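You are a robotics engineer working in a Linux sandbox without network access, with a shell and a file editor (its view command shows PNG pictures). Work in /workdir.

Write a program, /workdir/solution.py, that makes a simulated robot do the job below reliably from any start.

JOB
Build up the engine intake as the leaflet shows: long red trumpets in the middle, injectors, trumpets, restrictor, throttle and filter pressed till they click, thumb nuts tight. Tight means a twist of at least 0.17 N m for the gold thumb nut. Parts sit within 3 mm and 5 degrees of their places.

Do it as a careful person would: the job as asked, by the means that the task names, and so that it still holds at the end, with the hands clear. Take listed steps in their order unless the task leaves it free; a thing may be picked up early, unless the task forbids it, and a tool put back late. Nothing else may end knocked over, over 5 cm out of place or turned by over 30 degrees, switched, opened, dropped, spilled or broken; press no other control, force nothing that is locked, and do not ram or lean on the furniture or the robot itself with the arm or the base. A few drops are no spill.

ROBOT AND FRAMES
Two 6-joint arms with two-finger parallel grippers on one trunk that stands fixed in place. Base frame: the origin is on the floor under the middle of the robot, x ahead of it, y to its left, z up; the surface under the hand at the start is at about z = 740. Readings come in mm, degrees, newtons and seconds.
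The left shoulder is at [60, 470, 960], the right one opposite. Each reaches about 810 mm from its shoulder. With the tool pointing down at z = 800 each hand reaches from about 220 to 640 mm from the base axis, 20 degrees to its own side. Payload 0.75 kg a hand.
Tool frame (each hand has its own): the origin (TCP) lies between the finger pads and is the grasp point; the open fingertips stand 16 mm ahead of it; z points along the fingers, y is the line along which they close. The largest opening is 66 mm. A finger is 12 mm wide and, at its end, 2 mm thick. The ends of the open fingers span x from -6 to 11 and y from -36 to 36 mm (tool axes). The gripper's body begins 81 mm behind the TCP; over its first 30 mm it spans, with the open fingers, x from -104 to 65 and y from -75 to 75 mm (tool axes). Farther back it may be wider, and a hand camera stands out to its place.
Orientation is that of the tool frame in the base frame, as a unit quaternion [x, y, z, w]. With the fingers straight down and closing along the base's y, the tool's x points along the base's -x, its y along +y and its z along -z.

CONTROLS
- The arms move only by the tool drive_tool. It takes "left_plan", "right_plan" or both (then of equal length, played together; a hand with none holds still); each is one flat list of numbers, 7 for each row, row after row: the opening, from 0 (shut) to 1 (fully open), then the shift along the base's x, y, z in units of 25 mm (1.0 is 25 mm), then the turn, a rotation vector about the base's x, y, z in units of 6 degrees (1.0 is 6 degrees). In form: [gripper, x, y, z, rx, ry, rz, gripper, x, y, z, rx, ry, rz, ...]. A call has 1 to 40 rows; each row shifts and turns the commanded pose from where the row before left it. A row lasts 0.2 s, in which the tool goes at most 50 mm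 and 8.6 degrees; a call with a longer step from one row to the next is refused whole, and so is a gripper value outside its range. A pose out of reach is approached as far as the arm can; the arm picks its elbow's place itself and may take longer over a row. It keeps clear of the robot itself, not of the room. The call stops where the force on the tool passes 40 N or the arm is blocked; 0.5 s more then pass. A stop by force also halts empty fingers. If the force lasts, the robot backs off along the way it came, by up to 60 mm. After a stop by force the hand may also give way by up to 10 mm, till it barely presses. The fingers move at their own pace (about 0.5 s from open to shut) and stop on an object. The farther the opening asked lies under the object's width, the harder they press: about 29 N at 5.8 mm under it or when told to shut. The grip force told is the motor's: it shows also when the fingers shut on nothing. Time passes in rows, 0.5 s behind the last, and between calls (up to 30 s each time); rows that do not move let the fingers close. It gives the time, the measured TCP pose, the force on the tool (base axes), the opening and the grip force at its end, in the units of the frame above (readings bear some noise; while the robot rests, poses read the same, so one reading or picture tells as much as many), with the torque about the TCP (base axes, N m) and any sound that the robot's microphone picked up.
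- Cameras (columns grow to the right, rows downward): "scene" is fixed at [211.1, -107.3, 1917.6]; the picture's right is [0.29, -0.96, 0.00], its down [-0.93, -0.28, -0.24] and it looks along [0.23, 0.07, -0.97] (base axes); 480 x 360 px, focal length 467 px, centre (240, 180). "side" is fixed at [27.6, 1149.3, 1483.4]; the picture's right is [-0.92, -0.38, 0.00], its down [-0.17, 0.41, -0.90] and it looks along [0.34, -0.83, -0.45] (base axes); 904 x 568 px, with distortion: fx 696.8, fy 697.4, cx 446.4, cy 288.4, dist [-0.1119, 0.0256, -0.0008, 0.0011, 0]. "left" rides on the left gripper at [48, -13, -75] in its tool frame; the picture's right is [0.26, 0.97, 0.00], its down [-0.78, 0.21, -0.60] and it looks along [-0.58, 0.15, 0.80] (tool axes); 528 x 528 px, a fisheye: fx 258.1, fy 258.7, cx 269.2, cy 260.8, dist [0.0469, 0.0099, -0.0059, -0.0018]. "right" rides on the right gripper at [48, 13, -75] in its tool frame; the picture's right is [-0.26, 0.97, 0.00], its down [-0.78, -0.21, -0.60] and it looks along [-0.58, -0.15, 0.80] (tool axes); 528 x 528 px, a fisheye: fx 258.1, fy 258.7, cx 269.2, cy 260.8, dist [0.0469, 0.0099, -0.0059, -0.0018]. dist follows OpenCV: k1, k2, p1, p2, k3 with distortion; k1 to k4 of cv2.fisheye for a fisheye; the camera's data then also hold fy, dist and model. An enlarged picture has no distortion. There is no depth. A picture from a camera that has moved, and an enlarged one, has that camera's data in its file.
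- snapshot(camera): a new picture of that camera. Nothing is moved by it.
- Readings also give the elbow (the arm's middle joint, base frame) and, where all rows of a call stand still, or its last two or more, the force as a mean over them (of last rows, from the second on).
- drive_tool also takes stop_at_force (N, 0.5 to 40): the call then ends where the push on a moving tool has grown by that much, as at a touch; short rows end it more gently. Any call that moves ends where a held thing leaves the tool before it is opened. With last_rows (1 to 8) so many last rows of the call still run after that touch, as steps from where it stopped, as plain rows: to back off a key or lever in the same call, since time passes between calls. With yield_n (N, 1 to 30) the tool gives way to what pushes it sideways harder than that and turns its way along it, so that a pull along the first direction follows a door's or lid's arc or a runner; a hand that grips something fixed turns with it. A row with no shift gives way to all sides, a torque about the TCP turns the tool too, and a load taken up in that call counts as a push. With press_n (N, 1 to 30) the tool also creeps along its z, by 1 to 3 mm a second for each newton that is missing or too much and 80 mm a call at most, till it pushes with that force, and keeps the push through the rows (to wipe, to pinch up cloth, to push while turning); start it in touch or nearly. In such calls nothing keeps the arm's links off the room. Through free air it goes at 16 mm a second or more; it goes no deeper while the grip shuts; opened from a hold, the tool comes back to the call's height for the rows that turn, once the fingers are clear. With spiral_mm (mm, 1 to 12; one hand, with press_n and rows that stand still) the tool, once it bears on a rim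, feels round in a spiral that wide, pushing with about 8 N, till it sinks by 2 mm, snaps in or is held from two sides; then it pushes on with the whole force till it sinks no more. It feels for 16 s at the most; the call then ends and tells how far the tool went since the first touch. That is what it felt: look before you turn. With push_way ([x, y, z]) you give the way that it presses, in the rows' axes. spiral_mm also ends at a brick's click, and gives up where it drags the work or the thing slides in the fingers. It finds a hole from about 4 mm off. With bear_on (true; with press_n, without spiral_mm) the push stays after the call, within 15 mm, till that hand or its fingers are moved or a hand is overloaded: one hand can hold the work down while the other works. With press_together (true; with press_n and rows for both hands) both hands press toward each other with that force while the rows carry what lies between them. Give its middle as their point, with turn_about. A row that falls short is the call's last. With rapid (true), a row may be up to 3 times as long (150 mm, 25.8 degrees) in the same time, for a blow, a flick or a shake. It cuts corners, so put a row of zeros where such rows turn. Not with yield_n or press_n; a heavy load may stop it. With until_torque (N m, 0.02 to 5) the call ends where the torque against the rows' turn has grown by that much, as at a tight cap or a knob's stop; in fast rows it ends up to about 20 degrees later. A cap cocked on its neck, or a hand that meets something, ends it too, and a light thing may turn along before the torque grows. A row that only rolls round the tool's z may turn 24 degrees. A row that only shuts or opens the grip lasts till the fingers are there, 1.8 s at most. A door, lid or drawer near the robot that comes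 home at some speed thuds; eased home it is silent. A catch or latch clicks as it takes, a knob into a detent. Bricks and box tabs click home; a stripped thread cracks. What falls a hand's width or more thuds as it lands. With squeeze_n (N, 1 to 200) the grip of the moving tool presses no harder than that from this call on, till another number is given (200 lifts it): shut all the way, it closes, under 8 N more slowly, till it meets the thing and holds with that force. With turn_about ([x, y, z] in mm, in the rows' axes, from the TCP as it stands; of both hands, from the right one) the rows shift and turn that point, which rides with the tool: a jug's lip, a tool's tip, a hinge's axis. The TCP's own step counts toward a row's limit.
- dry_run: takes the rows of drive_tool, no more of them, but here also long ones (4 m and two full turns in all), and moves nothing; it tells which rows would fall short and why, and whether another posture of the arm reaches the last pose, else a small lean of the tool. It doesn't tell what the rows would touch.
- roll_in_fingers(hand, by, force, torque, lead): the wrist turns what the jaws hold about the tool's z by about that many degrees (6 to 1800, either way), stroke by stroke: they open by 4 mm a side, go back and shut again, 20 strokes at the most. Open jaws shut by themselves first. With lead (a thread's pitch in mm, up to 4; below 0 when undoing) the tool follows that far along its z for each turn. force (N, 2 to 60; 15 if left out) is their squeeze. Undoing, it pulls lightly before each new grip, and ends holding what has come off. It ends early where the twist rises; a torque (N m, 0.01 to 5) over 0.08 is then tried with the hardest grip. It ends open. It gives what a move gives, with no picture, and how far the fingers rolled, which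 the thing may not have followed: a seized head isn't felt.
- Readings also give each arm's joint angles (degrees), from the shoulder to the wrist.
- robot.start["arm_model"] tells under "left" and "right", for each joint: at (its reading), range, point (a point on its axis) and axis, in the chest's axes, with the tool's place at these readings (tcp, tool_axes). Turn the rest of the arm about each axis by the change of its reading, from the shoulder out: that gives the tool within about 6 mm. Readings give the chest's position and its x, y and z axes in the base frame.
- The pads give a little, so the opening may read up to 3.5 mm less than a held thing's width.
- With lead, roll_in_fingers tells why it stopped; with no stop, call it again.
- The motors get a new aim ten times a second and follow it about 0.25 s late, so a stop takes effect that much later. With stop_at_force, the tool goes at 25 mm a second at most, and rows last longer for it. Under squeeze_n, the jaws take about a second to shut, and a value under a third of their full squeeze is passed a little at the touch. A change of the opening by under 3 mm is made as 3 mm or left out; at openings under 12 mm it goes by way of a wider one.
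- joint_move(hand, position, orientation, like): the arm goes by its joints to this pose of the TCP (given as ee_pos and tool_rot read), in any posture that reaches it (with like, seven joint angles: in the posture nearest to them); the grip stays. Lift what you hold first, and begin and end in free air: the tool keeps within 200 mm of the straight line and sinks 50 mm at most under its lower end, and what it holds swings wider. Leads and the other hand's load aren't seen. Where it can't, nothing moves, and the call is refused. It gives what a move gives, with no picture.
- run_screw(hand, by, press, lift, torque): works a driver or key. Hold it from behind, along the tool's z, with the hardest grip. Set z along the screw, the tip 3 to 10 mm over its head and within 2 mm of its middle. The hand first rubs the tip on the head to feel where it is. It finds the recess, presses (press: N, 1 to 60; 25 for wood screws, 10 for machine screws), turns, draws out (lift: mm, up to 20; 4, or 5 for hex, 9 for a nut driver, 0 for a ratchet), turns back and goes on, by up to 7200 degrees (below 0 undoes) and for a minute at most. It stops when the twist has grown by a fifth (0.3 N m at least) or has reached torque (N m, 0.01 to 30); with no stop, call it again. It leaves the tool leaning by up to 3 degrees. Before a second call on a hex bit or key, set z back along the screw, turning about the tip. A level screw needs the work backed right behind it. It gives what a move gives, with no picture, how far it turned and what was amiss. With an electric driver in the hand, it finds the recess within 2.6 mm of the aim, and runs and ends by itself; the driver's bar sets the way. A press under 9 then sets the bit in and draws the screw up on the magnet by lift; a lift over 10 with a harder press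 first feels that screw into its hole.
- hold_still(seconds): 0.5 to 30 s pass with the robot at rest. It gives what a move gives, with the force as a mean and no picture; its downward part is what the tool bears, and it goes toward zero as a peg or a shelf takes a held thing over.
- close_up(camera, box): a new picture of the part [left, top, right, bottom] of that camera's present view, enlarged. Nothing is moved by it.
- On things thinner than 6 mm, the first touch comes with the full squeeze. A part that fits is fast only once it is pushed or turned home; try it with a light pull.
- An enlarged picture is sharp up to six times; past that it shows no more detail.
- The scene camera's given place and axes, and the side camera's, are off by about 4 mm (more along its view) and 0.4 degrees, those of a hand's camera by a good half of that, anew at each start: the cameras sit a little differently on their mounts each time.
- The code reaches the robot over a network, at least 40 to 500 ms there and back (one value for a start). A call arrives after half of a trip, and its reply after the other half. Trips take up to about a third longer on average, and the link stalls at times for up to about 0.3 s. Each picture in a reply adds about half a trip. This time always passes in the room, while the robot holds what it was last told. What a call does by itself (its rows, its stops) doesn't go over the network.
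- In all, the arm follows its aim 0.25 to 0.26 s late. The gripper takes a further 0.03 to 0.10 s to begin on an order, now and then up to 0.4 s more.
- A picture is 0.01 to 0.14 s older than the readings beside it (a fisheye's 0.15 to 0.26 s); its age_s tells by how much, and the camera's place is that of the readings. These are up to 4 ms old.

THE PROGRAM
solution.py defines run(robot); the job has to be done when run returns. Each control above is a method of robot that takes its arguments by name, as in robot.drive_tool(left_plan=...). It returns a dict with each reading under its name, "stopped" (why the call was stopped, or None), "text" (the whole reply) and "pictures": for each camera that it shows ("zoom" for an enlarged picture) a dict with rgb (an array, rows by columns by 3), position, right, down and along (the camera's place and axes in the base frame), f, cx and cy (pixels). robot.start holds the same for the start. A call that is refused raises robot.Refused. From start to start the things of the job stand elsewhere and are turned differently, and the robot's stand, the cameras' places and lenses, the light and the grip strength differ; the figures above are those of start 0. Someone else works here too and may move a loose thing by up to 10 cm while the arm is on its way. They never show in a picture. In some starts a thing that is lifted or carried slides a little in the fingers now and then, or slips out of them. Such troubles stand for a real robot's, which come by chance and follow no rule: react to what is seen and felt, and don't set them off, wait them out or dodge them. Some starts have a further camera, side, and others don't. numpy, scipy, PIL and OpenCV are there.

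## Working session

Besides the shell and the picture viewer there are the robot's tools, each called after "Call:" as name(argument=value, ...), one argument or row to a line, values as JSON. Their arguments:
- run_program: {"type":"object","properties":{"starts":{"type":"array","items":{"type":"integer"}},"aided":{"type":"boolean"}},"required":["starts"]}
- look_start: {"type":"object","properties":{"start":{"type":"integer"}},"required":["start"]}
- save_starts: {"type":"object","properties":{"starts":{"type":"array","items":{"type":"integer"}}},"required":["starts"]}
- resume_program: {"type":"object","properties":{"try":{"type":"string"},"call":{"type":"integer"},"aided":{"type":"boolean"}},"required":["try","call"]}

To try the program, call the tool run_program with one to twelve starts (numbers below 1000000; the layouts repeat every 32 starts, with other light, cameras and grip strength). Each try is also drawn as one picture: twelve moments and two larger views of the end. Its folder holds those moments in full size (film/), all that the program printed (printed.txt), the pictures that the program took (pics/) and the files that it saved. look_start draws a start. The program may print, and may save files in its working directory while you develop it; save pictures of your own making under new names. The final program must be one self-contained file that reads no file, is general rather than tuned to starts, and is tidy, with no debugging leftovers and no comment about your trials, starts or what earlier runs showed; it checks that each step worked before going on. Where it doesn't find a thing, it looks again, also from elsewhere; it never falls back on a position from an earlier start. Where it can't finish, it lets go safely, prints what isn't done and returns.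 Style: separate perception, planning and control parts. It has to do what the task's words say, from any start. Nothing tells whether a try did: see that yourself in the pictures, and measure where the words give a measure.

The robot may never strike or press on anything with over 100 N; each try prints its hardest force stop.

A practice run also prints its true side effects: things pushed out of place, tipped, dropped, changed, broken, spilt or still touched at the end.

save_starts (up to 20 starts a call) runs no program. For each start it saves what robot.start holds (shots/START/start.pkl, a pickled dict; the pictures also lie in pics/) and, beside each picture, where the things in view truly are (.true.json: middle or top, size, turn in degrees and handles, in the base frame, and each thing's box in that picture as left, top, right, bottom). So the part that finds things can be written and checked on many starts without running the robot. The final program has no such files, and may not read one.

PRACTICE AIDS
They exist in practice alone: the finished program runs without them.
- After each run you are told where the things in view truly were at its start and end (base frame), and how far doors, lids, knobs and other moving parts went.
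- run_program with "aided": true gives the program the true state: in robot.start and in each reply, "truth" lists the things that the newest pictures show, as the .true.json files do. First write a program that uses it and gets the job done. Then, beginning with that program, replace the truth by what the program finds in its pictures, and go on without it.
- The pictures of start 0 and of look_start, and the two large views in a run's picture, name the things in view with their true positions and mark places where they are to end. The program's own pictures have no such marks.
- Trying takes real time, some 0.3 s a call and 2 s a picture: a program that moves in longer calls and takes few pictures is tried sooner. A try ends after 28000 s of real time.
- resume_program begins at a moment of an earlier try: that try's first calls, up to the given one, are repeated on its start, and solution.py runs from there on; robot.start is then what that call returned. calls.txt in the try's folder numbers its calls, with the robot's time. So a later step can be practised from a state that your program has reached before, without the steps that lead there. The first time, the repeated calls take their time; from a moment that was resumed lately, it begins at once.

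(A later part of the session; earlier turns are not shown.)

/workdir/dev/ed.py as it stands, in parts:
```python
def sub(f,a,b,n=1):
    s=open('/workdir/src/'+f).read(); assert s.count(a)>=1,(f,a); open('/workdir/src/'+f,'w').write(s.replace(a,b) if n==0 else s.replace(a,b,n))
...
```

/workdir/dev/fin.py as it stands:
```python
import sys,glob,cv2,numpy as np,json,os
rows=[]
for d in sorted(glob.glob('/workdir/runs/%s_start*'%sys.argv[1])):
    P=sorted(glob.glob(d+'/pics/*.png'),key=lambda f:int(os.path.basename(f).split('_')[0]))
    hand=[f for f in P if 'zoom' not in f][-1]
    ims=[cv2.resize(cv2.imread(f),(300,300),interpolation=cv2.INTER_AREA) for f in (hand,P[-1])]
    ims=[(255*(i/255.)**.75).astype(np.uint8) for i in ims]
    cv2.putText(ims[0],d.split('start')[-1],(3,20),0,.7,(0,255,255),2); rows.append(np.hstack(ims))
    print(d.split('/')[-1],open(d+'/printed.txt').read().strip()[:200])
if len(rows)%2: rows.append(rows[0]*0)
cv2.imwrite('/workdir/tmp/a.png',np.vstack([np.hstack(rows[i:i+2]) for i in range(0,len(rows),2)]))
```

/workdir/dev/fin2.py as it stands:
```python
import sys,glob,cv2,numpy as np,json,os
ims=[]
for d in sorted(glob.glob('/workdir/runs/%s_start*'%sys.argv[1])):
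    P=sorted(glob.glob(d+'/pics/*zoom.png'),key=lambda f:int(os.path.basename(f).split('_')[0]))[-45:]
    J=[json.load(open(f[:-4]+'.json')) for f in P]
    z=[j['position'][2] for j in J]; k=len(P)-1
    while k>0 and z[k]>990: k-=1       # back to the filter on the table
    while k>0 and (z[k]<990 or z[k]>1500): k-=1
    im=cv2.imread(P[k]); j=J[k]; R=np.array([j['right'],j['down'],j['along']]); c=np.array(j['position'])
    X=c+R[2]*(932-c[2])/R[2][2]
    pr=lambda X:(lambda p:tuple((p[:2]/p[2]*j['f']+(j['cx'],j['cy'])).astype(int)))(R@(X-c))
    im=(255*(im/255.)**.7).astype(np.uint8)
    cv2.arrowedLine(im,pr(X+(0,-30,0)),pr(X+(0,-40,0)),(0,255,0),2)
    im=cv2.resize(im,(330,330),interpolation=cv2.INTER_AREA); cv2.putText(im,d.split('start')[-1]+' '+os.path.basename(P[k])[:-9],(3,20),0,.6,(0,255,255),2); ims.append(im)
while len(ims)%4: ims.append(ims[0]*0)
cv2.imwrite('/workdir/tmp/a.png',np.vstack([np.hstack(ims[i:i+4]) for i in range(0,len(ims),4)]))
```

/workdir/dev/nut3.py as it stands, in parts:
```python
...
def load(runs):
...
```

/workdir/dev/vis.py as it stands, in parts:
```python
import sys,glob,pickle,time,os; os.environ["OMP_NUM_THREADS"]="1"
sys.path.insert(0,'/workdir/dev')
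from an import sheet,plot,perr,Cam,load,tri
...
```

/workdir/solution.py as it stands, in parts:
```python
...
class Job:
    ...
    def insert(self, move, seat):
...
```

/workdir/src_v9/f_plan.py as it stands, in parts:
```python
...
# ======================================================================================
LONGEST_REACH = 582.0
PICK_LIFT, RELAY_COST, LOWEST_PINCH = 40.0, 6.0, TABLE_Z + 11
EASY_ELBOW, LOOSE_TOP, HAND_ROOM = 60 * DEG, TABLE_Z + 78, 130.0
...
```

Call:
run_program(
  starts=[16,17,18,19,20,21,22,23],
)

```text
start 16: the program ran to its end; ended at 2705 s after 1552 calls; force stops 2, the hardest at 42 N; side effects: none; picture: runs/041_start16/film.png
truly, at the start (base frame, mm): rail pillar middle [584.0, 296.0, 763.0], turned -123.0 degrees; rail pillar middle [648.0, 321.0, 763.0], turned -77.0 degrees; fuel rail middle [283.0, 77.0, 749.0], turned -89.0 degrees; plenum cover middle [519.0, 493.0, 778.0], turned -19.0 degrees; fuel injector middle [352.0, 244.0, 773.0], turned -87.0 degrees; fuel injector middle [355.0, 189.0, 773.0], turned -87.0 degrees; fuel injector middle [358.0, 134.0, 773.0], turned -87.0 degrees; fuel injector middle [361.0, 79.0, 773.0], turned -87.0 degrees; gold thumb nut middle [281.0, 324.0, 746.0], turned -51.0 degrees; gold thumb nut middle [254.0, 277.0, 746.0], turned -64.0 degrees; short intake trumpet middle [351.0, 9.0, 758.0], turned -91.0 degrees; long intake trumpet middle [282.0, -149.0, 765.0], turned -123.0 degrees; long intake trumpet middle [452.0, -59.0, 765.0], turned -123.0 degrees; short intake trumpet middle [348.0, -255.0, 758.0], turned -115.0 degrees; gold thumb nut middle [503.0, 280.0, 746.0], turned -63.0 degrees; gold thumb nut middle [405.0, 368.0,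 746.0], turned -62.0 degrees
truly, at the end (base frame, mm): rail pillar middle [426.0, 45.0, 777.0], turned -171.0 degrees; rail pillar middle [427.0, 184.0, 777.0], turned -127.0 degrees; fuel rail middle [427.0, 116.0, 809.0], turned -90.0 degrees; plenum cover middle [505.0, 115.0, 834.0], turned -89.0 degrees; fuel injector middle [423.0, 10.0, 782.0], turned -90.0 degrees; fuel injector middle [423.0, 220.0, 782.0], turned -90.0 degrees; fuel injector middle [423.0, 80.0, 782.0], turned -90.0 degrees; fuel injector middle [423.0, 150.0, 782.0], turned -90.0 degrees; gold thumb nut middle [505.0, 185.0, 864.0], turned -150.0 degrees; gold thumb nut middle [505.0, 45.0, 864.0], turned 7.0 degrees; short intake trumpet middle [505.0, 220.0, 806.0], turned -61.0 degrees; long intake trumpet middle [505.0, 150.0, 813.0], turned -110.0 degrees; long intake trumpet middle [505.0, 80.0, 813.0], turned -140.0 degrees; short intake trumpet middle [505.0, 10.0, 806.0], turned -148.0 degrees; gold thumb nut middle [427.0, 185.0, 824.0], turned -49.0 degrees; gold thumb nut middle [427.0, 45.0, 824.0], turned 167.0 degrees
solution.py:1450: RuntimeWarning: invalid value encountered in sqrt
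  distance = min(distance, np.sqrt(LONGEST_REACH ** 2 - height ** 2))

start 17: the program ran to its end; ended at 3171 s after 1696 calls; force stops 0; side effects: none; picture: runs/041_start17/film.png
truly, at the start (base frame, mm): rail pillar middle [574.0, 243.0, 763.0], turned -69.0 degrees; rail pillar middle [702.0, 237.0, 763.0], turned -89.0 degrees; fuel rail middle [311.0, -95.0, 749.0], turned -84.0 degrees; plenum cover middle [532.0, 324.0, 778.0], turned -5.0 degrees; fuel injector middle [406.0, 87.0, 773.0], turned -91.0 degrees; fuel injector middle [405.0, 32.0, 773.0], turned -91.0 degrees; fuel injector middle [404.0, -23.0, 773.0], turned -91.0 degrees; fuel injector middle [403.0, -78.0, 773.0], turned -91.0 degrees; gold thumb nut middle [414.0, 162.0, 746.0], turned -56.0 degrees; gold thumb nut middle [346.0, 109.0, 746.0], turned -54.0 degrees; short intake trumpet middle [433.0, -211.0, 758.0], turned -100.0 degrees; long intake trumpet middle [388.0, -300.0, 765.0], turned -102.0 degrees; long intake trumpet middle [506.0, -192.0, 765.0], turned -92.0 degrees; short intake trumpet middle [446.0, -409.0, 758.0], turned -78.0 degrees; gold thumb nut middle [379.0, 236.0, 746.0], turned -80.0 degrees; gold thumb nut middle [460.0, 188.0, 746.0], turned -72.0 degrees
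truly, at the end (base frame, mm): rail pillar middle [477.0, -55.0, 777.0], turned -159.0 degrees; rail pillar middle [477.0, 85.0, 777.0], turned -132.0 degrees; fuel rail middle [477.0, 14.0, 809.0], turned -90.0 degrees; plenum cover middle [555.0, 14.0, 834.0], turned -91.0 degrees; fuel injector middle [473.0, 120.0, 782.0], turned -90.0 degrees; fuel injector middle [473.0, 50.0, 782.0], turned -89.0 degrees; fuel injector middle [473.0, -20.0, 782.0], turned -89.0 degrees; fuel injector middle [473.0, -90.0, 782.0], turned -89.0 degrees; gold thumb nut middle [555.0, -55.0, 864.0], turned -144.0 degrees; gold thumb nut middle [477.0, -55.0, 824.0], turned -68.0 degrees; short intake trumpet middle [555.0, 120.0, 806.0], turned -57.0 degrees; long intake trumpet middle [555.0, -20.0, 813.0], turned -120.0 degrees; long intake trumpet middle [555.0, 50.0, 813.0], turned -112.0 degrees; short intake trumpet middle [555.0, -90.0, 806.0], turned -99.0 degrees; gold thumb nut middle [555.0, 85.0, 864.0], turned -169.0 degrees; gold thumb nut middle [477.0, 85.0, 824.0], turned -112.0 degrees

start 18: the program ran to its end; ended at 3131 s after 1640 calls; force stops 0; side effects: none; picture: runs/041_start18/film.png
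truly, at the start (base frame, mm): rail pillar middle [611.0, 333.0, 763.0], turned -77.0 degrees; rail pillar middle [618.0, 379.0, 763.0], turned -70.0 degrees; fuel rail middle [289.0, 194.0, 749.0], turned -92.0 degrees; plenum cover middle [530.0, 542.0, 778.0], turned -23.0 degrees; fuel injector middle [338.0, 254.0, 773.0], turned -87.0 degrees; fuel injector middle [341.0, 199.0, 773.0], turned -87.0 degrees; fuel injector middle [343.0, 144.0, 773.0], turned -87.0 degrees; fuel injector middle [346.0, 89.0, 773.0], turned -87.0 degrees; gold thumb nut middle [294.0, 368.0, 746.0], turned -71.0 degrees; gold thumb nut middle [343.0, 368.0, 746.0], turned -97.0 degrees; short intake trumpet middle [417.0, -51.0, 758.0], turned -113.0 degrees; long intake trumpet middle [309.0, -41.0, 765.0], turned -82.0 degrees; long intake trumpet middle [504.0, -37.0, 765.0], turned -89.0 degrees; short intake trumpet middle [515.0, -278.0, 758.0], turned -117.0 degrees; gold thumb nut middle [373.0, 322.0, 746.0], turned -81.0 degrees; gold thumb nut middle [476.0, 347.0, 746.0], turned -127.0 degrees
truly, at the end (base frame, mm): rail pillar middle [478.0, 234.0, 777.0], turned -172.0 degrees; rail pillar middle [477.0, 94.0, 777.0], turned -126.0 degrees; fuel rail middle [477.0, 165.0, 809.0], turned -90.0 degrees; plenum cover middle [555.0, 164.0, 834.0], turned -91.0 degrees; fuel injector middle [473.0, 200.0, 782.0], turned -91.0 degrees; fuel injector middle [473.0, 60.0, 782.0], turned -91.0 degrees; fuel injector middle [473.0, 270.0, 782.0], turned -90.0 degrees; fuel injector middle [473.0, 130.0, 782.0], turned -89.0 degrees; gold thumb nut middle [555.0, 235.0, 864.0], turned -153.0 degrees; gold thumb nut middle [555.0, 95.0, 864.0], turned 158.0 degrees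; short intake trumpet middle [555.0, 270.0, 806.0], turned -86.0 degrees; long intake trumpet middle [555.0, 200.0, 813.0], turned -70.0 degrees; long intake trumpet middle [555.0, 130.0, 813.0], turned -90.0 degrees; short intake trumpet middle [555.0, 60.0, 806.0], turned -119.0 degrees; gold thumb nut middle [477.0, 235.0, 824.0], turned 178.0 degrees; gold thumb nut middle [477.0, 95.0, 824.0], turned -137.0 degrees
solution.py:1450: RuntimeWarning: invalid value encountered in sqrt
  distance = min(distance, np.sqrt(LONGEST_REACH ** 2 - height ** 2))

start 19: the program ran to its end; ended at 3193 s after 1599 calls; force stops 0; side effects: none; picture: runs/041_start19/film.png
truly, at the start (base frame, mm): rail pillar middle [503.0, 230.0, 763.0], turned -91.0 degrees; rail pillar middle [563.0, 245.0, 763.0], turned -102.0 degrees; fuel rail middle [266.0, 16.0, 749.0], turned -83.0 degrees; plenum cover middle [504.0, 385.0, 778.0], turned 11.0 degrees; fuel injector middle [340.0, 178.0, 773.0], turned -83.0 degrees; fuel injector middle [346.0, 123.0, 773.0], turned -83.0 degrees; fuel injector middle [353.0, 69.0, 773.0], turned -83.0 degrees; fuel injector middle [359.0, 14.0, 773.0], turned -83.0 degrees; gold thumb nut middle [278.0, 281.0, 746.0], turned -79.0 degrees; gold thumb nut middle [285.0, 237.0, 746.0], turned -107.0 degrees; short intake trumpet middle [285.0, -185.0, 758.0], turned -88.0 degrees; long intake trumpet middle [313.0, -293.0, 765.0], turned -115.0 degrees; long intake trumpet middle [458.0, -210.0, 765.0], turned -113.0 degrees; short intake trumpet middle [427.0, -415.0, 758.0], turned -91.0 degrees; gold thumb nut middle [348.0, 251.0, 746.0], turned -106.0 degrees; gold thumb nut middle [515.0, 266.0, 746.0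], turned -91.0 degrees
truly, at the end (base frame, mm): rail pillar middle [427.0, 85.0, 777.0], turned -126.0 degrees; rail pillar middle [427.0, -55.0, 777.0], turned -109.0 degrees; fuel rail middle [428.0, 15.0, 809.0], turned -90.0 degrees; plenum cover middle [505.0, 15.0, 834.0], turned -90.0 degrees; fuel injector middle [423.0, -20.0, 782.0], turned -91.0 degrees; fuel injector middle [423.0, 120.0, 782.0], turned -90.0 degrees; fuel injector middle [423.0, 50.0, 782.0], turned -90.0 degrees; fuel injector middle [423.0, -90.0, 782.0], turned -89.0 degrees; gold thumb nut middle [505.0, 85.0, 864.0], turned 161.0 degrees; gold thumb nut middle [505.0, -55.0, 864.0], turned -84.0 degrees; short intake trumpet middle [505.0, 120.0, 806.0], turned -88.0 degrees; long intake trumpet middle [505.0, -20.0, 813.0], turned -143.0 degrees; long intake trumpet middle [505.0, 50.0, 813.0], turned -144.0 degrees; short intake trumpet middle [505.0, -90.0, 806.0], turned -10.0 degrees; gold thumb nut middle [427.0, 85.0, 824.0], turned 151.0 degrees; gold thumb nut middle [427.0, -55.0, 824.0], turned 172.0 degrees

start 20: the program ran to its end; ended at 2880 s after 1690 calls; force stops 0; side effects: none; picture: runs/041_start20/film.png
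truly, at the start (base frame, mm): rail pillar middle [469.0, 193.0, 763.0], turned -97.0 degrees; rail pillar middle [625.0, 192.0, 763.0], turned -111.0 degrees; fuel rail middle [299.0, 70.0, 749.0], turned -84.0 degrees; plenum cover middle [478.0, 390.0, 778.0], turned 22.0 degrees; fuel injector middle [376.0, 86.0, 773.0], turned -92.0 degrees; fuel injector middle [374.0, 31.0, 773.0], turned -92.0 degrees; fuel injector middle [372.0, -24.0, 773.0], turned -92.0 degrees; fuel injector middle [370.0, -79.0, 773.0], turned -92.0 degrees; gold thumb nut middle [371.0, 143.0, 746.0], turned -66.0 degrees; gold thumb nut middle [413.0, 188.0, 746.0], turned -106.0 degrees; short intake trumpet middle [428.0, -223.0, 758.0], turned -94.0 degrees; long intake trumpet middle [309.0, -199.0, 765.0], turned -128.0 degrees; long intake trumpet middle [528.0, -185.0, 765.0], turned -78.0 degrees; short intake trumpet middle [518.0, -427.0, 758.0], turned -63.0 degrees; gold thumb nut middle [559.0, 203.0, 746.0], turned -65.0 degrees; gold thumb nut middle [430.0, 249.0, 746.0], turned -96.0 degrees
truly, at the end (base frame, mm): rail pillar middle [477.0, 84.0, 777.0], turned -126.0 degrees; rail pillar middle [477.0, -56.0, 777.0], turned -138.0 degrees; fuel rail middle [477.0, 15.0, 809.0], turned -90.0 degrees; plenum cover middle [554.0, 14.0, 834.0], turned -90.0 degrees; fuel injector middle [473.0, 120.0, 782.0], turned -90.0 degrees; fuel injector middle [473.0, 50.0, 782.0], turned -90.0 degrees; fuel injector middle [473.0, -20.0, 782.0], turned -90.0 degrees; fuel injector middle [473.0, -90.0, 782.0], turned -91.0 degrees; gold thumb nut middle [555.0, -55.0, 864.0], turned -148.0 degrees; gold thumb nut middle [477.0, 85.0, 824.0], turned -170.0 degrees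; short intake trumpet middle [555.0, -90.0, 806.0], turned -27.0 degrees; long intake trumpet middle [555.0, 50.0, 813.0], turned -128.0 degrees; long intake trumpet middle [555.0, -20.0, 813.0], turned -98.0 degrees; short intake trumpet middle [555.0, 120.0, 806.0], turned -5.0 degrees; gold thumb nut middle [477.0, -55.0, 824.0], turned -60.0 degrees; gold thumb nut middle [555.0, 85.0, 864.0], turned 164.0 degrees

start 21: the program ran to its end; ended at 2680 s after 1670 calls; force stops 0; side effects: none; picture: runs/041_start21/film.png
truly, at the start (base frame, mm): rail pillar middle [521.0, 131.0, 763.0], turned -99.0 degrees; rail pillar middle [613.0, 139.0, 763.0], turned -89.0 degrees; fuel rail middle [287.0, 39.0, 749.0], turned -93.0 degrees; plenum cover middle [424.0, 306.0, 778.0], turned -9.0 degrees; fuel injector middle [383.0, -24.0, 773.0], turned -96.0 degrees; fuel injector middle [378.0, -78.0, 773.0], turned -96.0 degrees; fuel injector middle [372.0, -133.0, 773.0], turned -96.0 degrees; fuel injector middle [366.0, -188.0, 773.0], turned -96.0 degrees; gold thumb nut middle [372.0, 136.0, 746.0], turned -82.0 degrees; gold thumb nut middle [384.0, 89.0, 746.0], turned -94.0 degrees; short intake trumpet middle [404.0, -279.0, 758.0], turned -77.0 degrees; long intake trumpet middle [323.0, -333.0, 765.0], turned -114.0 degrees; long intake trumpet middle [501.0, -217.0, 765.0], turned -65.0 degrees; short intake trumpet middle [434.0, -375.0, 758.0], turned -105.0 degrees; gold thumb nut middle [446.0, 173.0, 746.0], turned -111.0 degrees; gold thumb nut middle [535.0, 172.0, 746.0], turned -74.0 degrees
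truly, at the end (base frame, mm): rail pillar middle [477.0, -105.0, 777.0], turned -105.0 degrees; rail pillar middle [477.0, 34.0, 777.0], turned -104.0 degrees; fuel rail middle [477.0, -35.0, 809.0], turned -90.0 degrees; plenum cover middle [555.0, -35.0, 834.0], turned -90.0 degrees; fuel injector middle [473.0, 70.0, 782.0], turned -91.0 degrees; fuel injector middle [473.0, -140.0, 782.0], turned -90.0 degrees; fuel injector middle [473.0, -70.0, 782.0], turned -90.0 degrees; fuel injector middle [473.0, 0.0, 782.0], turned -90.0 degrees; gold thumb nut middle [555.0, -105.0, 864.0], turned -113.0 degrees; gold thumb nut middle [477.0, -105.0, 824.0], turned -108.0 degrees; short intake trumpet middle [555.0, 70.0, 806.0], turned -25.0 degrees; long intake trumpet middle [555.0, -70.0, 813.0], turned -143.0 degrees; long intake trumpet middle [555.0, 0.0, 813.0], turned -97.0 degrees; short intake trumpet middle [555.0, -140.0, 806.0], turned -33.0 degrees; gold thumb nut middle [555.0, 35.0, 864.0], turned -93.0 degrees; gold thumb nut middle [477.0, 35.0, 824.0], turned -118.0 degrees

start 22: the program ran to its end; ended at 3133 s after 1516 calls; force stops 0; side effects: none; picture: runs/041_start22/film.png
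truly, at the start (base frame, mm): rail pillar middle [430.0, 174.0, 763.0], turned -77.0 degrees; rail pillar middle [558.0, 236.0, 763.0], turned -116.0 degrees; fuel rail middle [271.0, -69.0, 749.0], turned -90.0 degrees; plenum cover middle [462.0, 383.0, 778.0], turned 17.0 degrees; fuel injector middle [344.0, 95.0, 773.0], turned -99.0 degrees; fuel injector middle [336.0, 41.0, 773.0], turned -99.0 degrees; fuel injector middle [328.0, -13.0, 773.0], turned -99.0 degrees; fuel injector middle [320.0, -68.0, 773.0], turned -99.0 degrees; gold thumb nut middle [239.0, 205.0, 746.0], turned -55.0 degrees; gold thumb nut middle [264.0, 115.0, 746.0], turned -116.0 degrees; short intake trumpet middle [392.0, -204.0, 758.0], turned -80.0 degrees; long intake trumpet middle [289.0, -274.0, 765.0], turned -88.0 degrees; long intake trumpet middle [491.0, -160.0, 765.0], turned -102.0 degrees; short intake trumpet middle [491.0, -375.0, 758.0], turned -58.0 degrees; gold thumb nut middle [390.0, 228.0, 746.0], turned -66.0 degrees; gold thumb nut middle [493.0, 217.0, 746.0], turned -113.0 degrees
truly, at the end (base frame, mm): rail pillar middle [427.0, 84.0, 777.0], turned -82.0 degrees; rail pillar middle [427.0, -55.0, 777.0], turned 176.0 degrees; fuel rail middle [427.0, 15.0, 809.0], turned -90.0 degrees; plenum cover middle [504.0, 14.0, 834.0], turned -90.0 degrees; fuel injector middle [423.0, 120.0, 782.0], turned -90.0 degrees; fuel injector middle [423.0, 50.0, 782.0], turned -91.0 degrees; fuel injector middle [423.0, -20.0, 782.0], turned -90.0 degrees; fuel injector middle [423.0, -90.0, 782.0], turned -90.0 degrees; gold thumb nut middle [505.0, 85.0, 864.0], turned -4.0 degrees; gold thumb nut middle [427.0, -55.0, 824.0], turned -156.0 degrees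; short intake trumpet middle [505.0, -90.0, 806.0], turned -33.0 degrees; long intake trumpet middle [505.0, -20.0, 813.0], turned -22.0 degrees; long intake trumpet middle [505.0, 50.0, 813.0], turned -140.0 degrees; short intake trumpet middle [505.0, 120.0, 806.0], turned 35.0 degrees; gold thumb nut middle [505.0, -55.0, 864.0], turned -159.0 degrees; gold thumb nut middle [427.0, 85.0, 824.0], turned -171.0 degrees

start 23: the program ran to its end; ended at 3901 s after 2096 calls; force stops 0; side effects: none; picture: runs/041_start23/film.png
truly, at the start (base frame, mm): rail pillar middle [607.0, 191.0, 763.0], turned -103.0 degrees; rail pillar middle [660.0, 268.0, 763.0], turned -90.0 degrees; fuel rail middle [355.0, 28.0, 749.0], turned -95.0 degrees; plenum cover middle [540.0, 399.0, 778.0], turned -17.0 degrees; fuel injector middle [414.0, 121.0, 773.0], turned -88.0 degrees; fuel injector middle [416.0, 66.0, 773.0], turned -88.0 degrees; fuel injector middle [418.0, 11.0, 773.0], turned -88.0 degrees; fuel injector middle [421.0, -44.0, 773.0], turned -88.0 degrees; gold thumb nut middle [370.0, 207.0, 746.0], turned -87.0 degrees; gold thumb nut middle [406.0, 266.0, 746.0], turned -66.0 degrees; short intake trumpet middle [536.0, -210.0, 758.0], turned -58.0 degrees; long intake trumpet middle [466.0, -308.0, 765.0], turned -69.0 degrees; long intake trumpet middle [458.0, -126.0, 765.0], turned -81.0 degrees; short intake trumpet middle [493.0, -404.0, 758.0], turned -74.0 degrees; gold thumb nut middle [470.0, 223.0, 746.0], turned -101.0 degrees; gold thumb nut middle [536.0, 188.0, 746.0], turned -77.0 degrees
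truly, at the end (base frame, mm): rail pillar middle [527.0, -56.0, 777.0], turned -97.0 degrees; rail pillar middle [527.0, 85.0, 777.0], turned -139.0 degrees; fuel rail middle [527.0, 15.0, 809.0], turned -90.0 degrees; plenum cover middle [604.0, 14.0, 834.0], turned -90.0 degrees; fuel injector middle [523.0, 120.0, 782.0], turned -89.0 degrees; fuel injector middle [523.0, 50.0, 782.0], turned -91.0 degrees; fuel injector middle [523.0, -20.0, 782.0], turned -89.0 degrees; fuel injector middle [523.0, -90.0, 782.0], turned -89.0 degrees; gold thumb nut middle [605.0, -55.0, 864.0], turned -102.0 degrees; gold thumb nut middle [605.0, 85.0, 864.0], turned -62.0 degrees; short intake trumpet middle [605.0, 120.0, 806.0], turned 11.0 degrees; long intake trumpet middle [605.0, -20.0, 813.0], turned -82.0 degrees; long intake trumpet middle [605.0, 50.0, 813.0], turned -70.0 degrees; short intake trumpet middle [605.0, -90.0, 806.0], turned 0.0 degrees; gold thumb nut middle [527.0, -55.0, 824.0], turned -90.0 degrees; gold thumb nut middle [527.0, 85.0, 824.0], turned -103.0 degrees
```

```bash
cd /workdir; python dev/fin.py 041; grep -v "drive_tool$\|close_up$\|snapshot$" runs/041_start16/calls.txt | head; ls runs/041_start16
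```

```text
041_start16 solution.py:1450: RuntimeWarning: invalid value encountered in sqrt
  distance = min(distance, np.sqrt(LONGEST_REACH ** 2 - height ** 2))
041_start17 
041_start18 solution.py:1450: RuntimeWarning: invalid value encountered in sqrt
  distance = min(distance, np.sqrt(LONGEST_REACH ** 2 - height ** 2))
041_start19 
041_start20 
041_start21 
041_start22 
041_start23 
calls.txt
film
film.png
pics
printed.txt
solution.py
```

View /workdir/tmp/a.png

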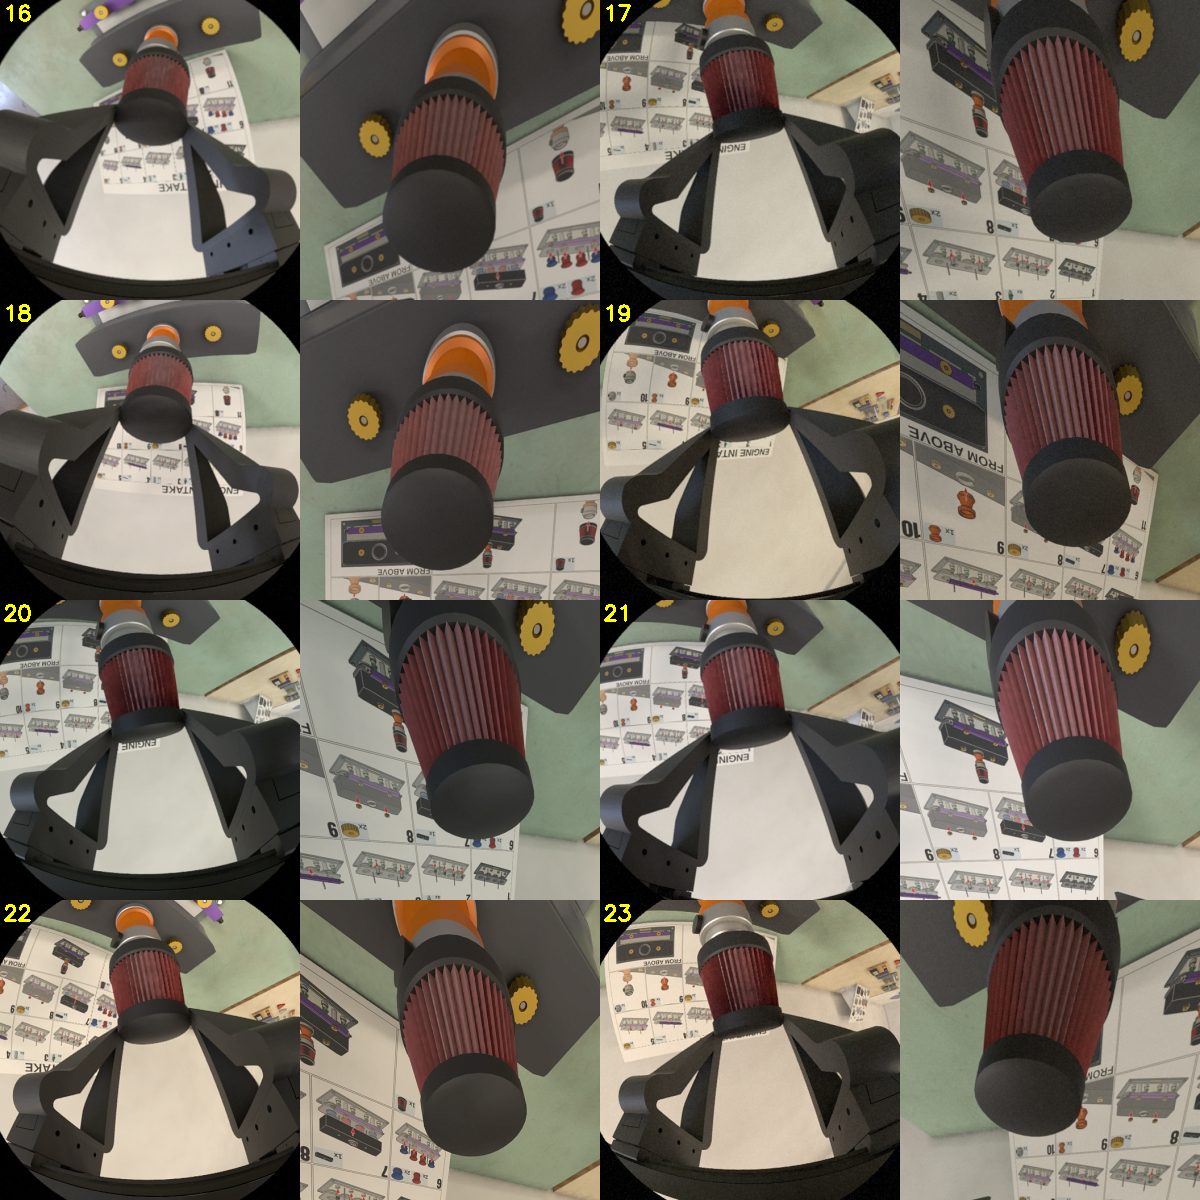

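View /workdir/runs/041_start16/film.png

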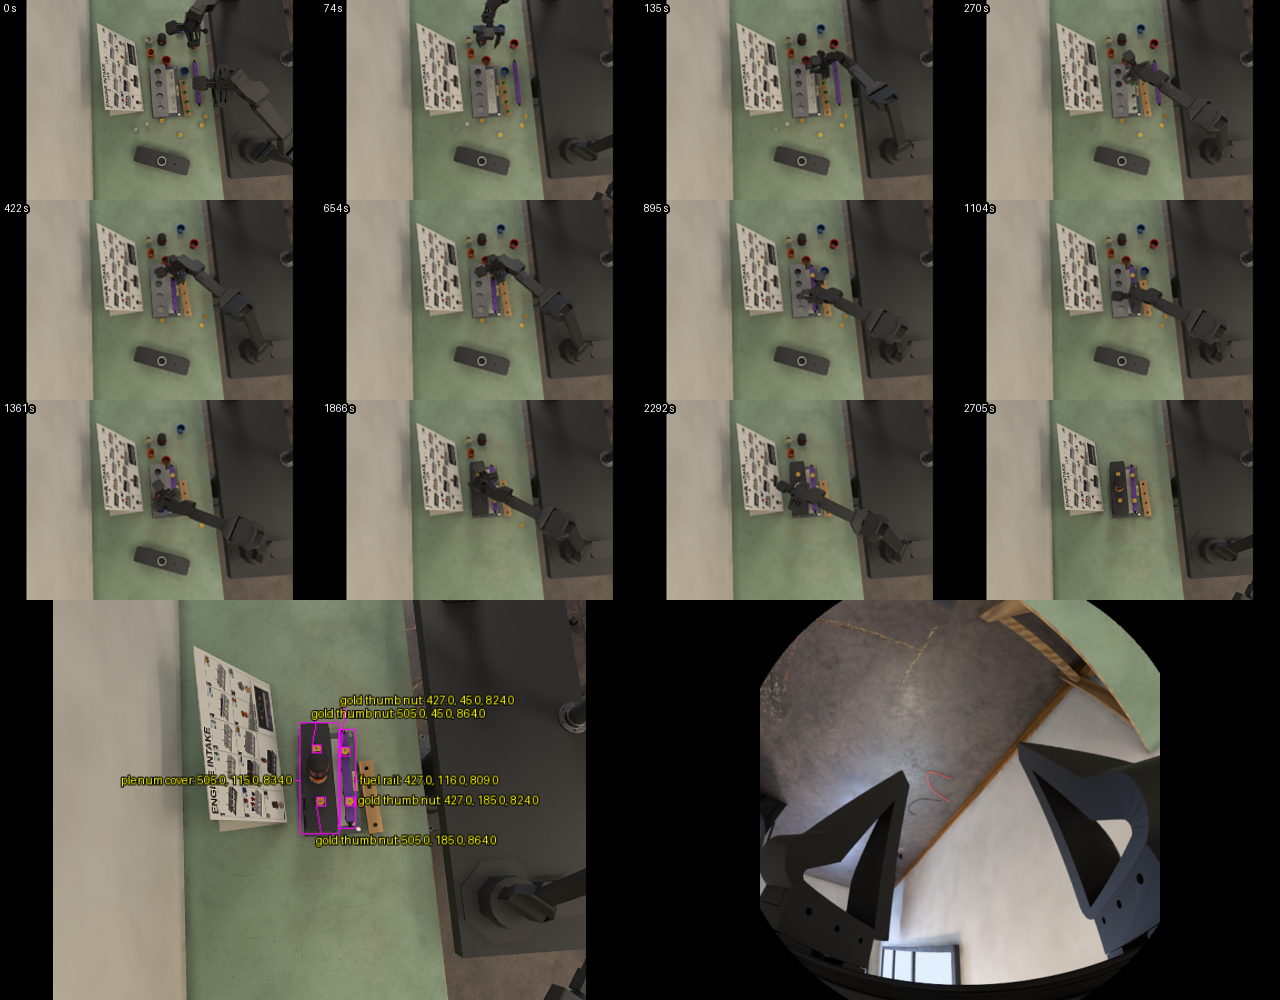

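```bash
cd /workdir; python dev/fin2.py 041; python - <<'EOF'
import json
for s in range(16,24):
    print(s,[round(json.load(open(f'/workdir/runs/041_start{s}/pics/000_{h}.json'))['position'][2]-75) for h in('left','right')])
EOF
```

```text
16 [1133, 1027]
17 [1010, 1046]
18 [1121, 1006]
19 [1073, 1078]
20 [1009, 1078]
21 [1009, 1030]
22 [1009, 1034]
23 [1009, 1076]
```

View /workdir/tmp/a.png

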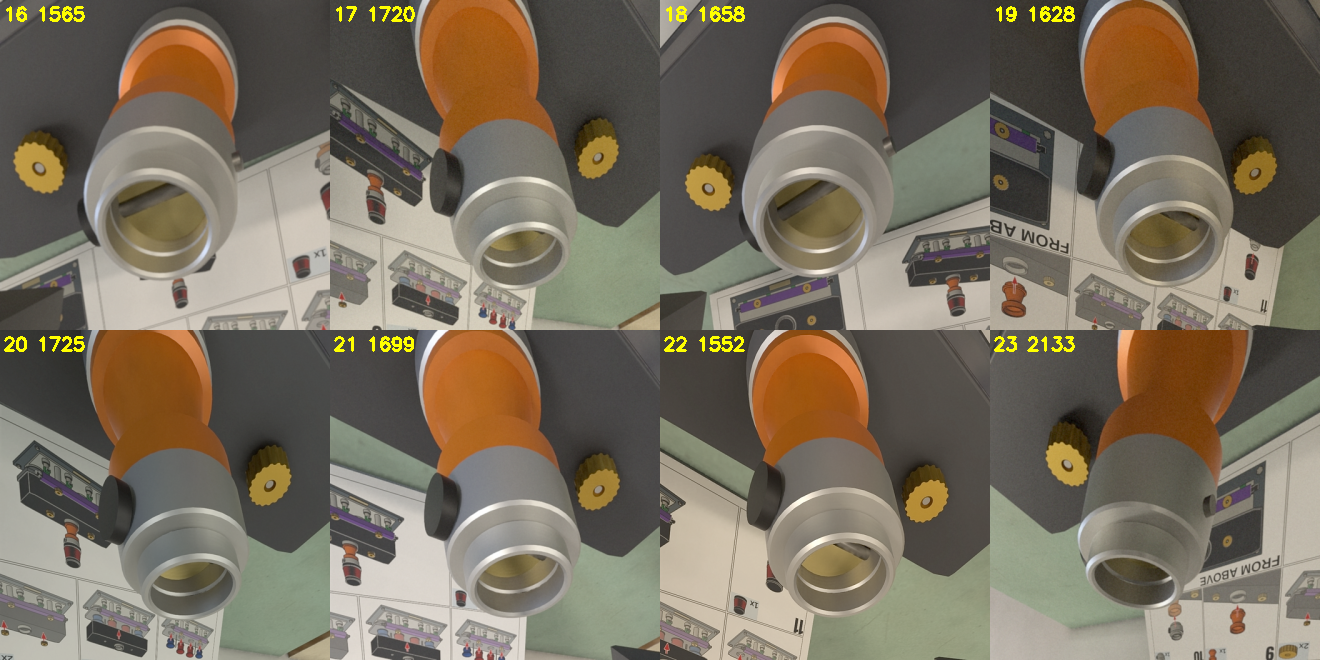

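```bash
cd /workdir; grep -n "def from_polar" -A7 src/f_plan.py; cat > tmp/e.py <<'EOF'
import sys; sys.path.insert(0,'/workdir/dev')
from ed import *
sub('f_plan.py','''    distance = min(distance, np.sqrt(LONGEST_REACH ** 2 - height ** 2))
''','''    height = min(height, HIGHEST_WRIST)
    distance = min(distance, np.sqrt(LONGEST_REACH ** 2 - height ** 2))
''')
sub('f_plan.py','LONGEST_REACH = 582.0\n','LONGEST_REACH, HIGHEST_WRIST = 582.0, 550.0   # from the shoulder\n')
EOF
grep -q HIGHEST_WRIST src/f_plan.py || python tmp/e.py; ./mk.sh x8 && grep -n "HIGHEST_WRIST" solution.py
```

```text
328:def from_polar(arm, numbers):
329-    distance, bearing, height, heading, lean, roll = numbers
330-    distance = min(distance, np.sqrt(LONGEST_REACH ** 2 - height ** 2))
331-    R = rot_z(bearing + heading) @ rot_x(roll) @ rot_y(np.pi - lean)
332-    wrist = arm.shoulder + (distance * np.cos(bearing), distance * np.sin(bearing), height)
333-    return pose(R, wrist + R[:, 2] * WRIST_TO_TCP)
334-
335-
1126:LONGEST_REACH, HIGHEST_WRIST = 582.0, 550.0   # from the shoulder
1450:    height = min(height, HIGHEST_WRIST)
```

Call:
run_program(
  starts=[16,48,50,55],
  aided=true,
)

```text
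start 16: the program ran to its end; ended at 1724 s after 1115 calls; force stops 0; side effects: none; picture: runs/042_start16/film.png
truly, at the start (base frame, mm): rail pillar middle [584.0, 296.0, 763.0], turned -123.0 degrees; rail pillar middle [648.0, 321.0, 763.0], turned -77.0 degrees; fuel rail middle [283.0, 77.0, 749.0], turned -89.0 degrees; plenum cover middle [519.0, 493.0, 778.0], turned -19.0 degrees; fuel injector middle [352.0, 244.0, 773.0], turned -87.0 degrees; fuel injector middle [355.0, 189.0, 773.0], turned -87.0 degrees; fuel injector middle [358.0, 134.0, 773.0], turned -87.0 degrees; fuel injector middle [361.0, 79.0, 773.0], turned -87.0 degrees; gold thumb nut middle [281.0, 324.0, 746.0], turned -51.0 degrees; gold thumb nut middle [254.0, 277.0, 746.0], turned -64.0 degrees; short intake trumpet middle [351.0, 9.0, 758.0], turned -91.0 degrees; long intake trumpet middle [282.0, -149.0, 765.0], turned -123.0 degrees; long intake trumpet middle [452.0, -59.0, 765.0], turned -123.0 degrees; short intake trumpet middle [348.0, -255.0, 758.0], turned -115.0 degrees; gold thumb nut middle [503.0, 280.0, 746.0], turned -63.0 degrees; gold thumb nut middle [405.0, 368.0, 746.0], turned -62.0 degrees
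truly, at the end (base frame, mm): rail pillar middle [427.0, 44.0, 777.0], turned -174.0 degrees; rail pillar middle [427.0, 185.0, 777.0], turned -137.0 degrees; fuel rail middle [463.0, 316.0, 751.0], turned 12.0 degrees; plenum cover middle [519.0, 493.0, 778.0], turned -19.0 degrees; fuel injector middle [423.0, 10.0, 782.0], turned -92.0 degrees; fuel injector middle [423.0, 220.0, 782.0], turned -91.0 degrees; fuel injector middle [423.0, 80.0, 782.0], turned -91.0 degrees; fuel injector middle [423.0, 150.0, 782.0], turned -90.0 degrees; gold thumb nut middle [281.0, 324.0, 746.0], turned -51.0 degrees; gold thumb nut middle [254.0, 277.0, 746.0], turned -64.0 degrees; short intake trumpet middle [366.0, 8.0, 758.0], turned -91.0 degrees; long intake trumpet middle [282.0, -149.0, 765.0], turned -123.0 degrees; long intake trumpet middle [452.0, -59.0, 765.0], turned -123.0 degrees; short intake trumpet middle [348.0, -255.0, 758.0], turned -115.0 degrees; gold thumb nut middle [503.0, 280.0, 746.0], turned -63.0 degrees; gold thumb nut middle [405.0, 368.0, 746.0], turned -62.0 degrees
205 MISHAP the fuel rail has left the fingers
354 MISHAP the fuel rail lies askew in the fingers
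512 MISHAP the fuel rail doesn't go in
661 MISHAP the fuel rail doesn't go in
800 MISHAP the fuel rail doesn't go in
937 MISHAP the fuel rail lies askew in the fingers
1104 MISHAP the fuel rail doesn't go in
TROUBLE the fuel rail doesn't go in
done 2 clock 1723.6
real 1534s

start 48: the program ran to its end; ended at 3259 s after 1584 calls; force stops 0; side effects: intake throttle is still touched; picture: runs/042_start48/film.png
truly, at the start (base frame, mm): rail pillar middle [584.0, 296.0, 763.0], turned -123.0 degrees; rail pillar middle [648.0, 321.0, 763.0], turned -77.0 degrees; fuel rail middle [283.0, 77.0, 749.0], turned -89.0 degrees; plenum cover middle [519.0, 493.0, 778.0], turned -19.0 degrees; fuel injector middle [352.0, 243.0, 773.0], turned -87.0 degrees; fuel injector middle [355.0, 188.0, 773.0], turned -87.0 degrees; fuel injector middle [358.0, 134.0, 773.0], turned -87.0 degrees; fuel injector middle [361.0, 79.0, 773.0], turned -87.0 degrees; gold thumb nut middle [281.0, 324.0, 746.0], turned -52.0 degrees; gold thumb nut middle [254.0, 276.0, 746.0], turned -64.0 degrees; short intake trumpet middle [351.0, 9.0, 758.0], turned -91.0 degrees; long intake trumpet middle [282.0, -149.0, 765.0], turned -123.0 degrees; long intake trumpet middle [452.0, -59.0, 765.0], turned -123.0 degrees; short intake trumpet middle [348.0, -255.0, 758.0], turned -115.0 degrees; gold thumb nut middle [503.0, 280.0, 746.0], turned -63.0 degrees; gold thumb nut middle [405.0, 368.0, 746.0], turned -62.0 degrees
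truly, at the end (base frame, mm): rail pillar middle [427.0, 44.0, 777.0], turned -174.0 degrees; rail pillar middle [427.0, 185.0, 777.0], turned -127.0 degrees; fuel rail middle [427.0, 114.0, 809.0], turned -90.0 degrees; plenum cover middle [505.0, 116.0, 834.0], turned -90.0 degrees; fuel injector middle [423.0, 10.0, 782.0], turned -90.0 degrees; fuel injector middle [423.0, 220.0, 782.0], turned -89.0 degrees; fuel injector middle [423.0, 80.0, 782.0], turned -89.0 degrees; fuel injector middle [423.0, 150.0, 782.0], turned -90.0 degrees; gold thumb nut middle [505.0, 185.0, 864.0], turned 8.0 degrees; gold thumb nut middle [505.0, 45.0, 864.0], turned -12.0 degrees; short intake trumpet middle [505.0, 220.0, 806.0], turned -61.0 degrees; long intake trumpet middle [505.0, 150.0, 813.0], turned -107.0 degrees; long intake trumpet middle [505.0, 80.0, 813.0], turned -138.0 degrees; short intake trumpet middle [505.0, 10.0, 806.0], turned -56.0 degrees; gold thumb nut middle [427.0, 185.0, 824.0], turned -54.0 degrees; gold thumb nut middle [427.0, 45.0, 824.0], turned -62.0 degrees
1479 MISHAP the throttle is not where it was
1494 MISHAP the throttle has left the fingers
1512 MISHAP the throttle has left the fingers
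1526 MISHAP the throttle is not where it was
1549 MISHAP no throttle was found
1571 MISHAP no throttle was found
1582 MISHAP the throttle is not where it was
TROUBLE the throttle is not where it was
done 8 clock 3258.6
real 2769s

start 50: the program ran to its end; ended at 2852 s after 1658 calls; force stops 0; side effects: none; picture: runs/042_start50/film.png
truly, at the start (base frame, mm): rail pillar middle [611.0, 333.0, 763.0], turned -77.0 degrees; rail pillar middle [618.0, 379.0, 763.0], turned -70.0 degrees; fuel rail middle [289.0, 194.0, 749.0], turned -92.0 degrees; plenum cover middle [530.0, 542.0, 778.0], turned -23.0 degrees; fuel injector middle [338.0, 254.0, 773.0], turned -87.0 degrees; fuel injector middle [341.0, 199.0, 773.0], turned -87.0 degrees; fuel injector middle [343.0, 144.0, 773.0], turned -87.0 degrees; fuel injector middle [346.0, 89.0, 773.0], turned -87.0 degrees; gold thumb nut middle [294.0, 368.0, 746.0], turned -71.0 degrees; gold thumb nut middle [343.0, 368.0, 746.0], turned -97.0 degrees; short intake trumpet middle [417.0, -51.0, 758.0], turned -113.0 degrees; long intake trumpet middle [309.0, -41.0, 765.0], turned -82.0 degrees; long intake trumpet middle [504.0, -37.0, 765.0], turned -89.0 degrees; short intake trumpet middle [515.0, -278.0, 758.0], turned -117.0 degrees; gold thumb nut middle [373.0, 322.0, 746.0], turned -81.0 degrees; gold thumb nut middle [476.0, 347.0, 746.0], turned -127.0 degrees
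truly, at the end (base frame, mm): rail pillar middle [477.0, 234.0, 777.0], turned -171.0 degrees; rail pillar middle [477.0, 94.0, 777.0], turned -127.0 degrees; fuel rail middle [478.0, 164.0, 809.0], turned -90.0 degrees; plenum cover middle [556.0, 164.0, 834.0], turned -90.0 degrees; fuel injector middle [473.0, 200.0, 782.0], turned -90.0 degrees; fuel injector middle [473.0, 60.0, 782.0], turned -90.0 degrees; fuel injector middle [473.0, 270.0, 782.0], turned -89.0 degrees; fuel injector middle [473.0, 130.0, 782.0], turned -89.0 degrees; gold thumb nut middle [555.0, 235.0, 864.0], turned -167.0 degrees; gold thumb nut middle [555.0, 95.0, 864.0], turned 145.0 degrees; short intake trumpet middle [555.0, 270.0, 806.0], turned -89.0 degrees; long intake trumpet middle [555.0, 200.0, 813.0], turned -66.0 degrees; long intake trumpet middle [555.0, 130.0, 813.0], turned -82.0 degrees; short intake trumpet middle [555.0, 60.0, 806.0], turned -116.0 degrees; gold thumb nut middle [477.0, 235.0, 824.0], turned -122.0 degrees; gold thumb nut middle [477.0, 95.0, 824.0], turned -142.0 degrees
486 MISHAP the thumb nut is not where it was
done 10 clock 2851.4
real 2281s

start 55: the program ran to its end; ended at 3386 s after 2017 calls; force stops 0; side effects: none; picture: runs/042_start55/film.png
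truly, at the start (base frame, mm): rail pillar middle [607.0, 192.0, 763.0], turned -103.0 degrees; rail pillar middle [660.0, 268.0, 763.0], turned -90.0 degrees; fuel rail middle [355.0, 29.0, 749.0], turned -95.0 degrees; plenum cover middle [539.0, 399.0, 778.0], turned -17.0 degrees; fuel injector middle [414.0, 121.0, 773.0], turned -88.0 degrees; fuel injector middle [416.0, 66.0, 773.0], turned -88.0 degrees; fuel injector middle [418.0, 11.0, 773.0], turned -88.0 degrees; fuel injector middle [421.0, -44.0, 773.0], turned -88.0 degrees; gold thumb nut middle [370.0, 207.0, 746.0], turned -87.0 degrees; gold thumb nut middle [406.0, 266.0, 746.0], turned -66.0 degrees; short intake trumpet middle [536.0, -209.0, 758.0], turned -58.0 degrees; long intake trumpet middle [466.0, -308.0, 765.0], turned -69.0 degrees; long intake trumpet middle [458.0, -126.0, 765.0], turned -81.0 degrees; short intake trumpet middle [493.0, -404.0, 758.0], turned -74.0 degrees; gold thumb nut middle [470.0, 223.0, 746.0], turned -101.0 degrees; gold thumb nut middle [536.0, 188.0, 746.0], turned -77.0 degrees
truly, at the end (base frame, mm): rail pillar middle [527.0, -55.0, 777.0], turned -117.0 degrees; rail pillar middle [527.0, 85.0, 777.0], turned -139.0 degrees; fuel rail middle [528.0, 15.0, 809.0], turned -90.0 degrees; plenum cover middle [604.0, 14.0, 834.0], turned -90.0 degrees; fuel injector middle [523.0, 120.0, 782.0], turned -90.0 degrees; fuel injector middle [523.0, 50.0, 782.0], turned -90.0 degrees; fuel injector middle [523.0, -20.0, 782.0], turned -90.0 degrees; fuel injector middle [523.0, -90.0, 782.0], turned -91.0 degrees; gold thumb nut middle [605.0, -55.0, 864.0], turned -121.0 degrees; gold thumb nut middle [605.0, 85.0, 864.0], turned -74.0 degrees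; short intake trumpet middle [605.0, 120.0, 806.0], turned 4.0 degrees; long intake trumpet middle [605.0, -20.0, 813.0], turned -79.0 degrees; long intake trumpet middle [605.0, 50.0, 813.0], turned -69.0 degrees; short intake trumpet middle [605.0, -90.0, 806.0], turned -5.0 degrees; gold thumb nut middle [527.0, -55.0, 824.0], turned -114.0 degrees; gold thumb nut middle [527.0, 85.0, 824.0], turned -103.0 degrees
done 10 clock 3385.8
real 2666s
```

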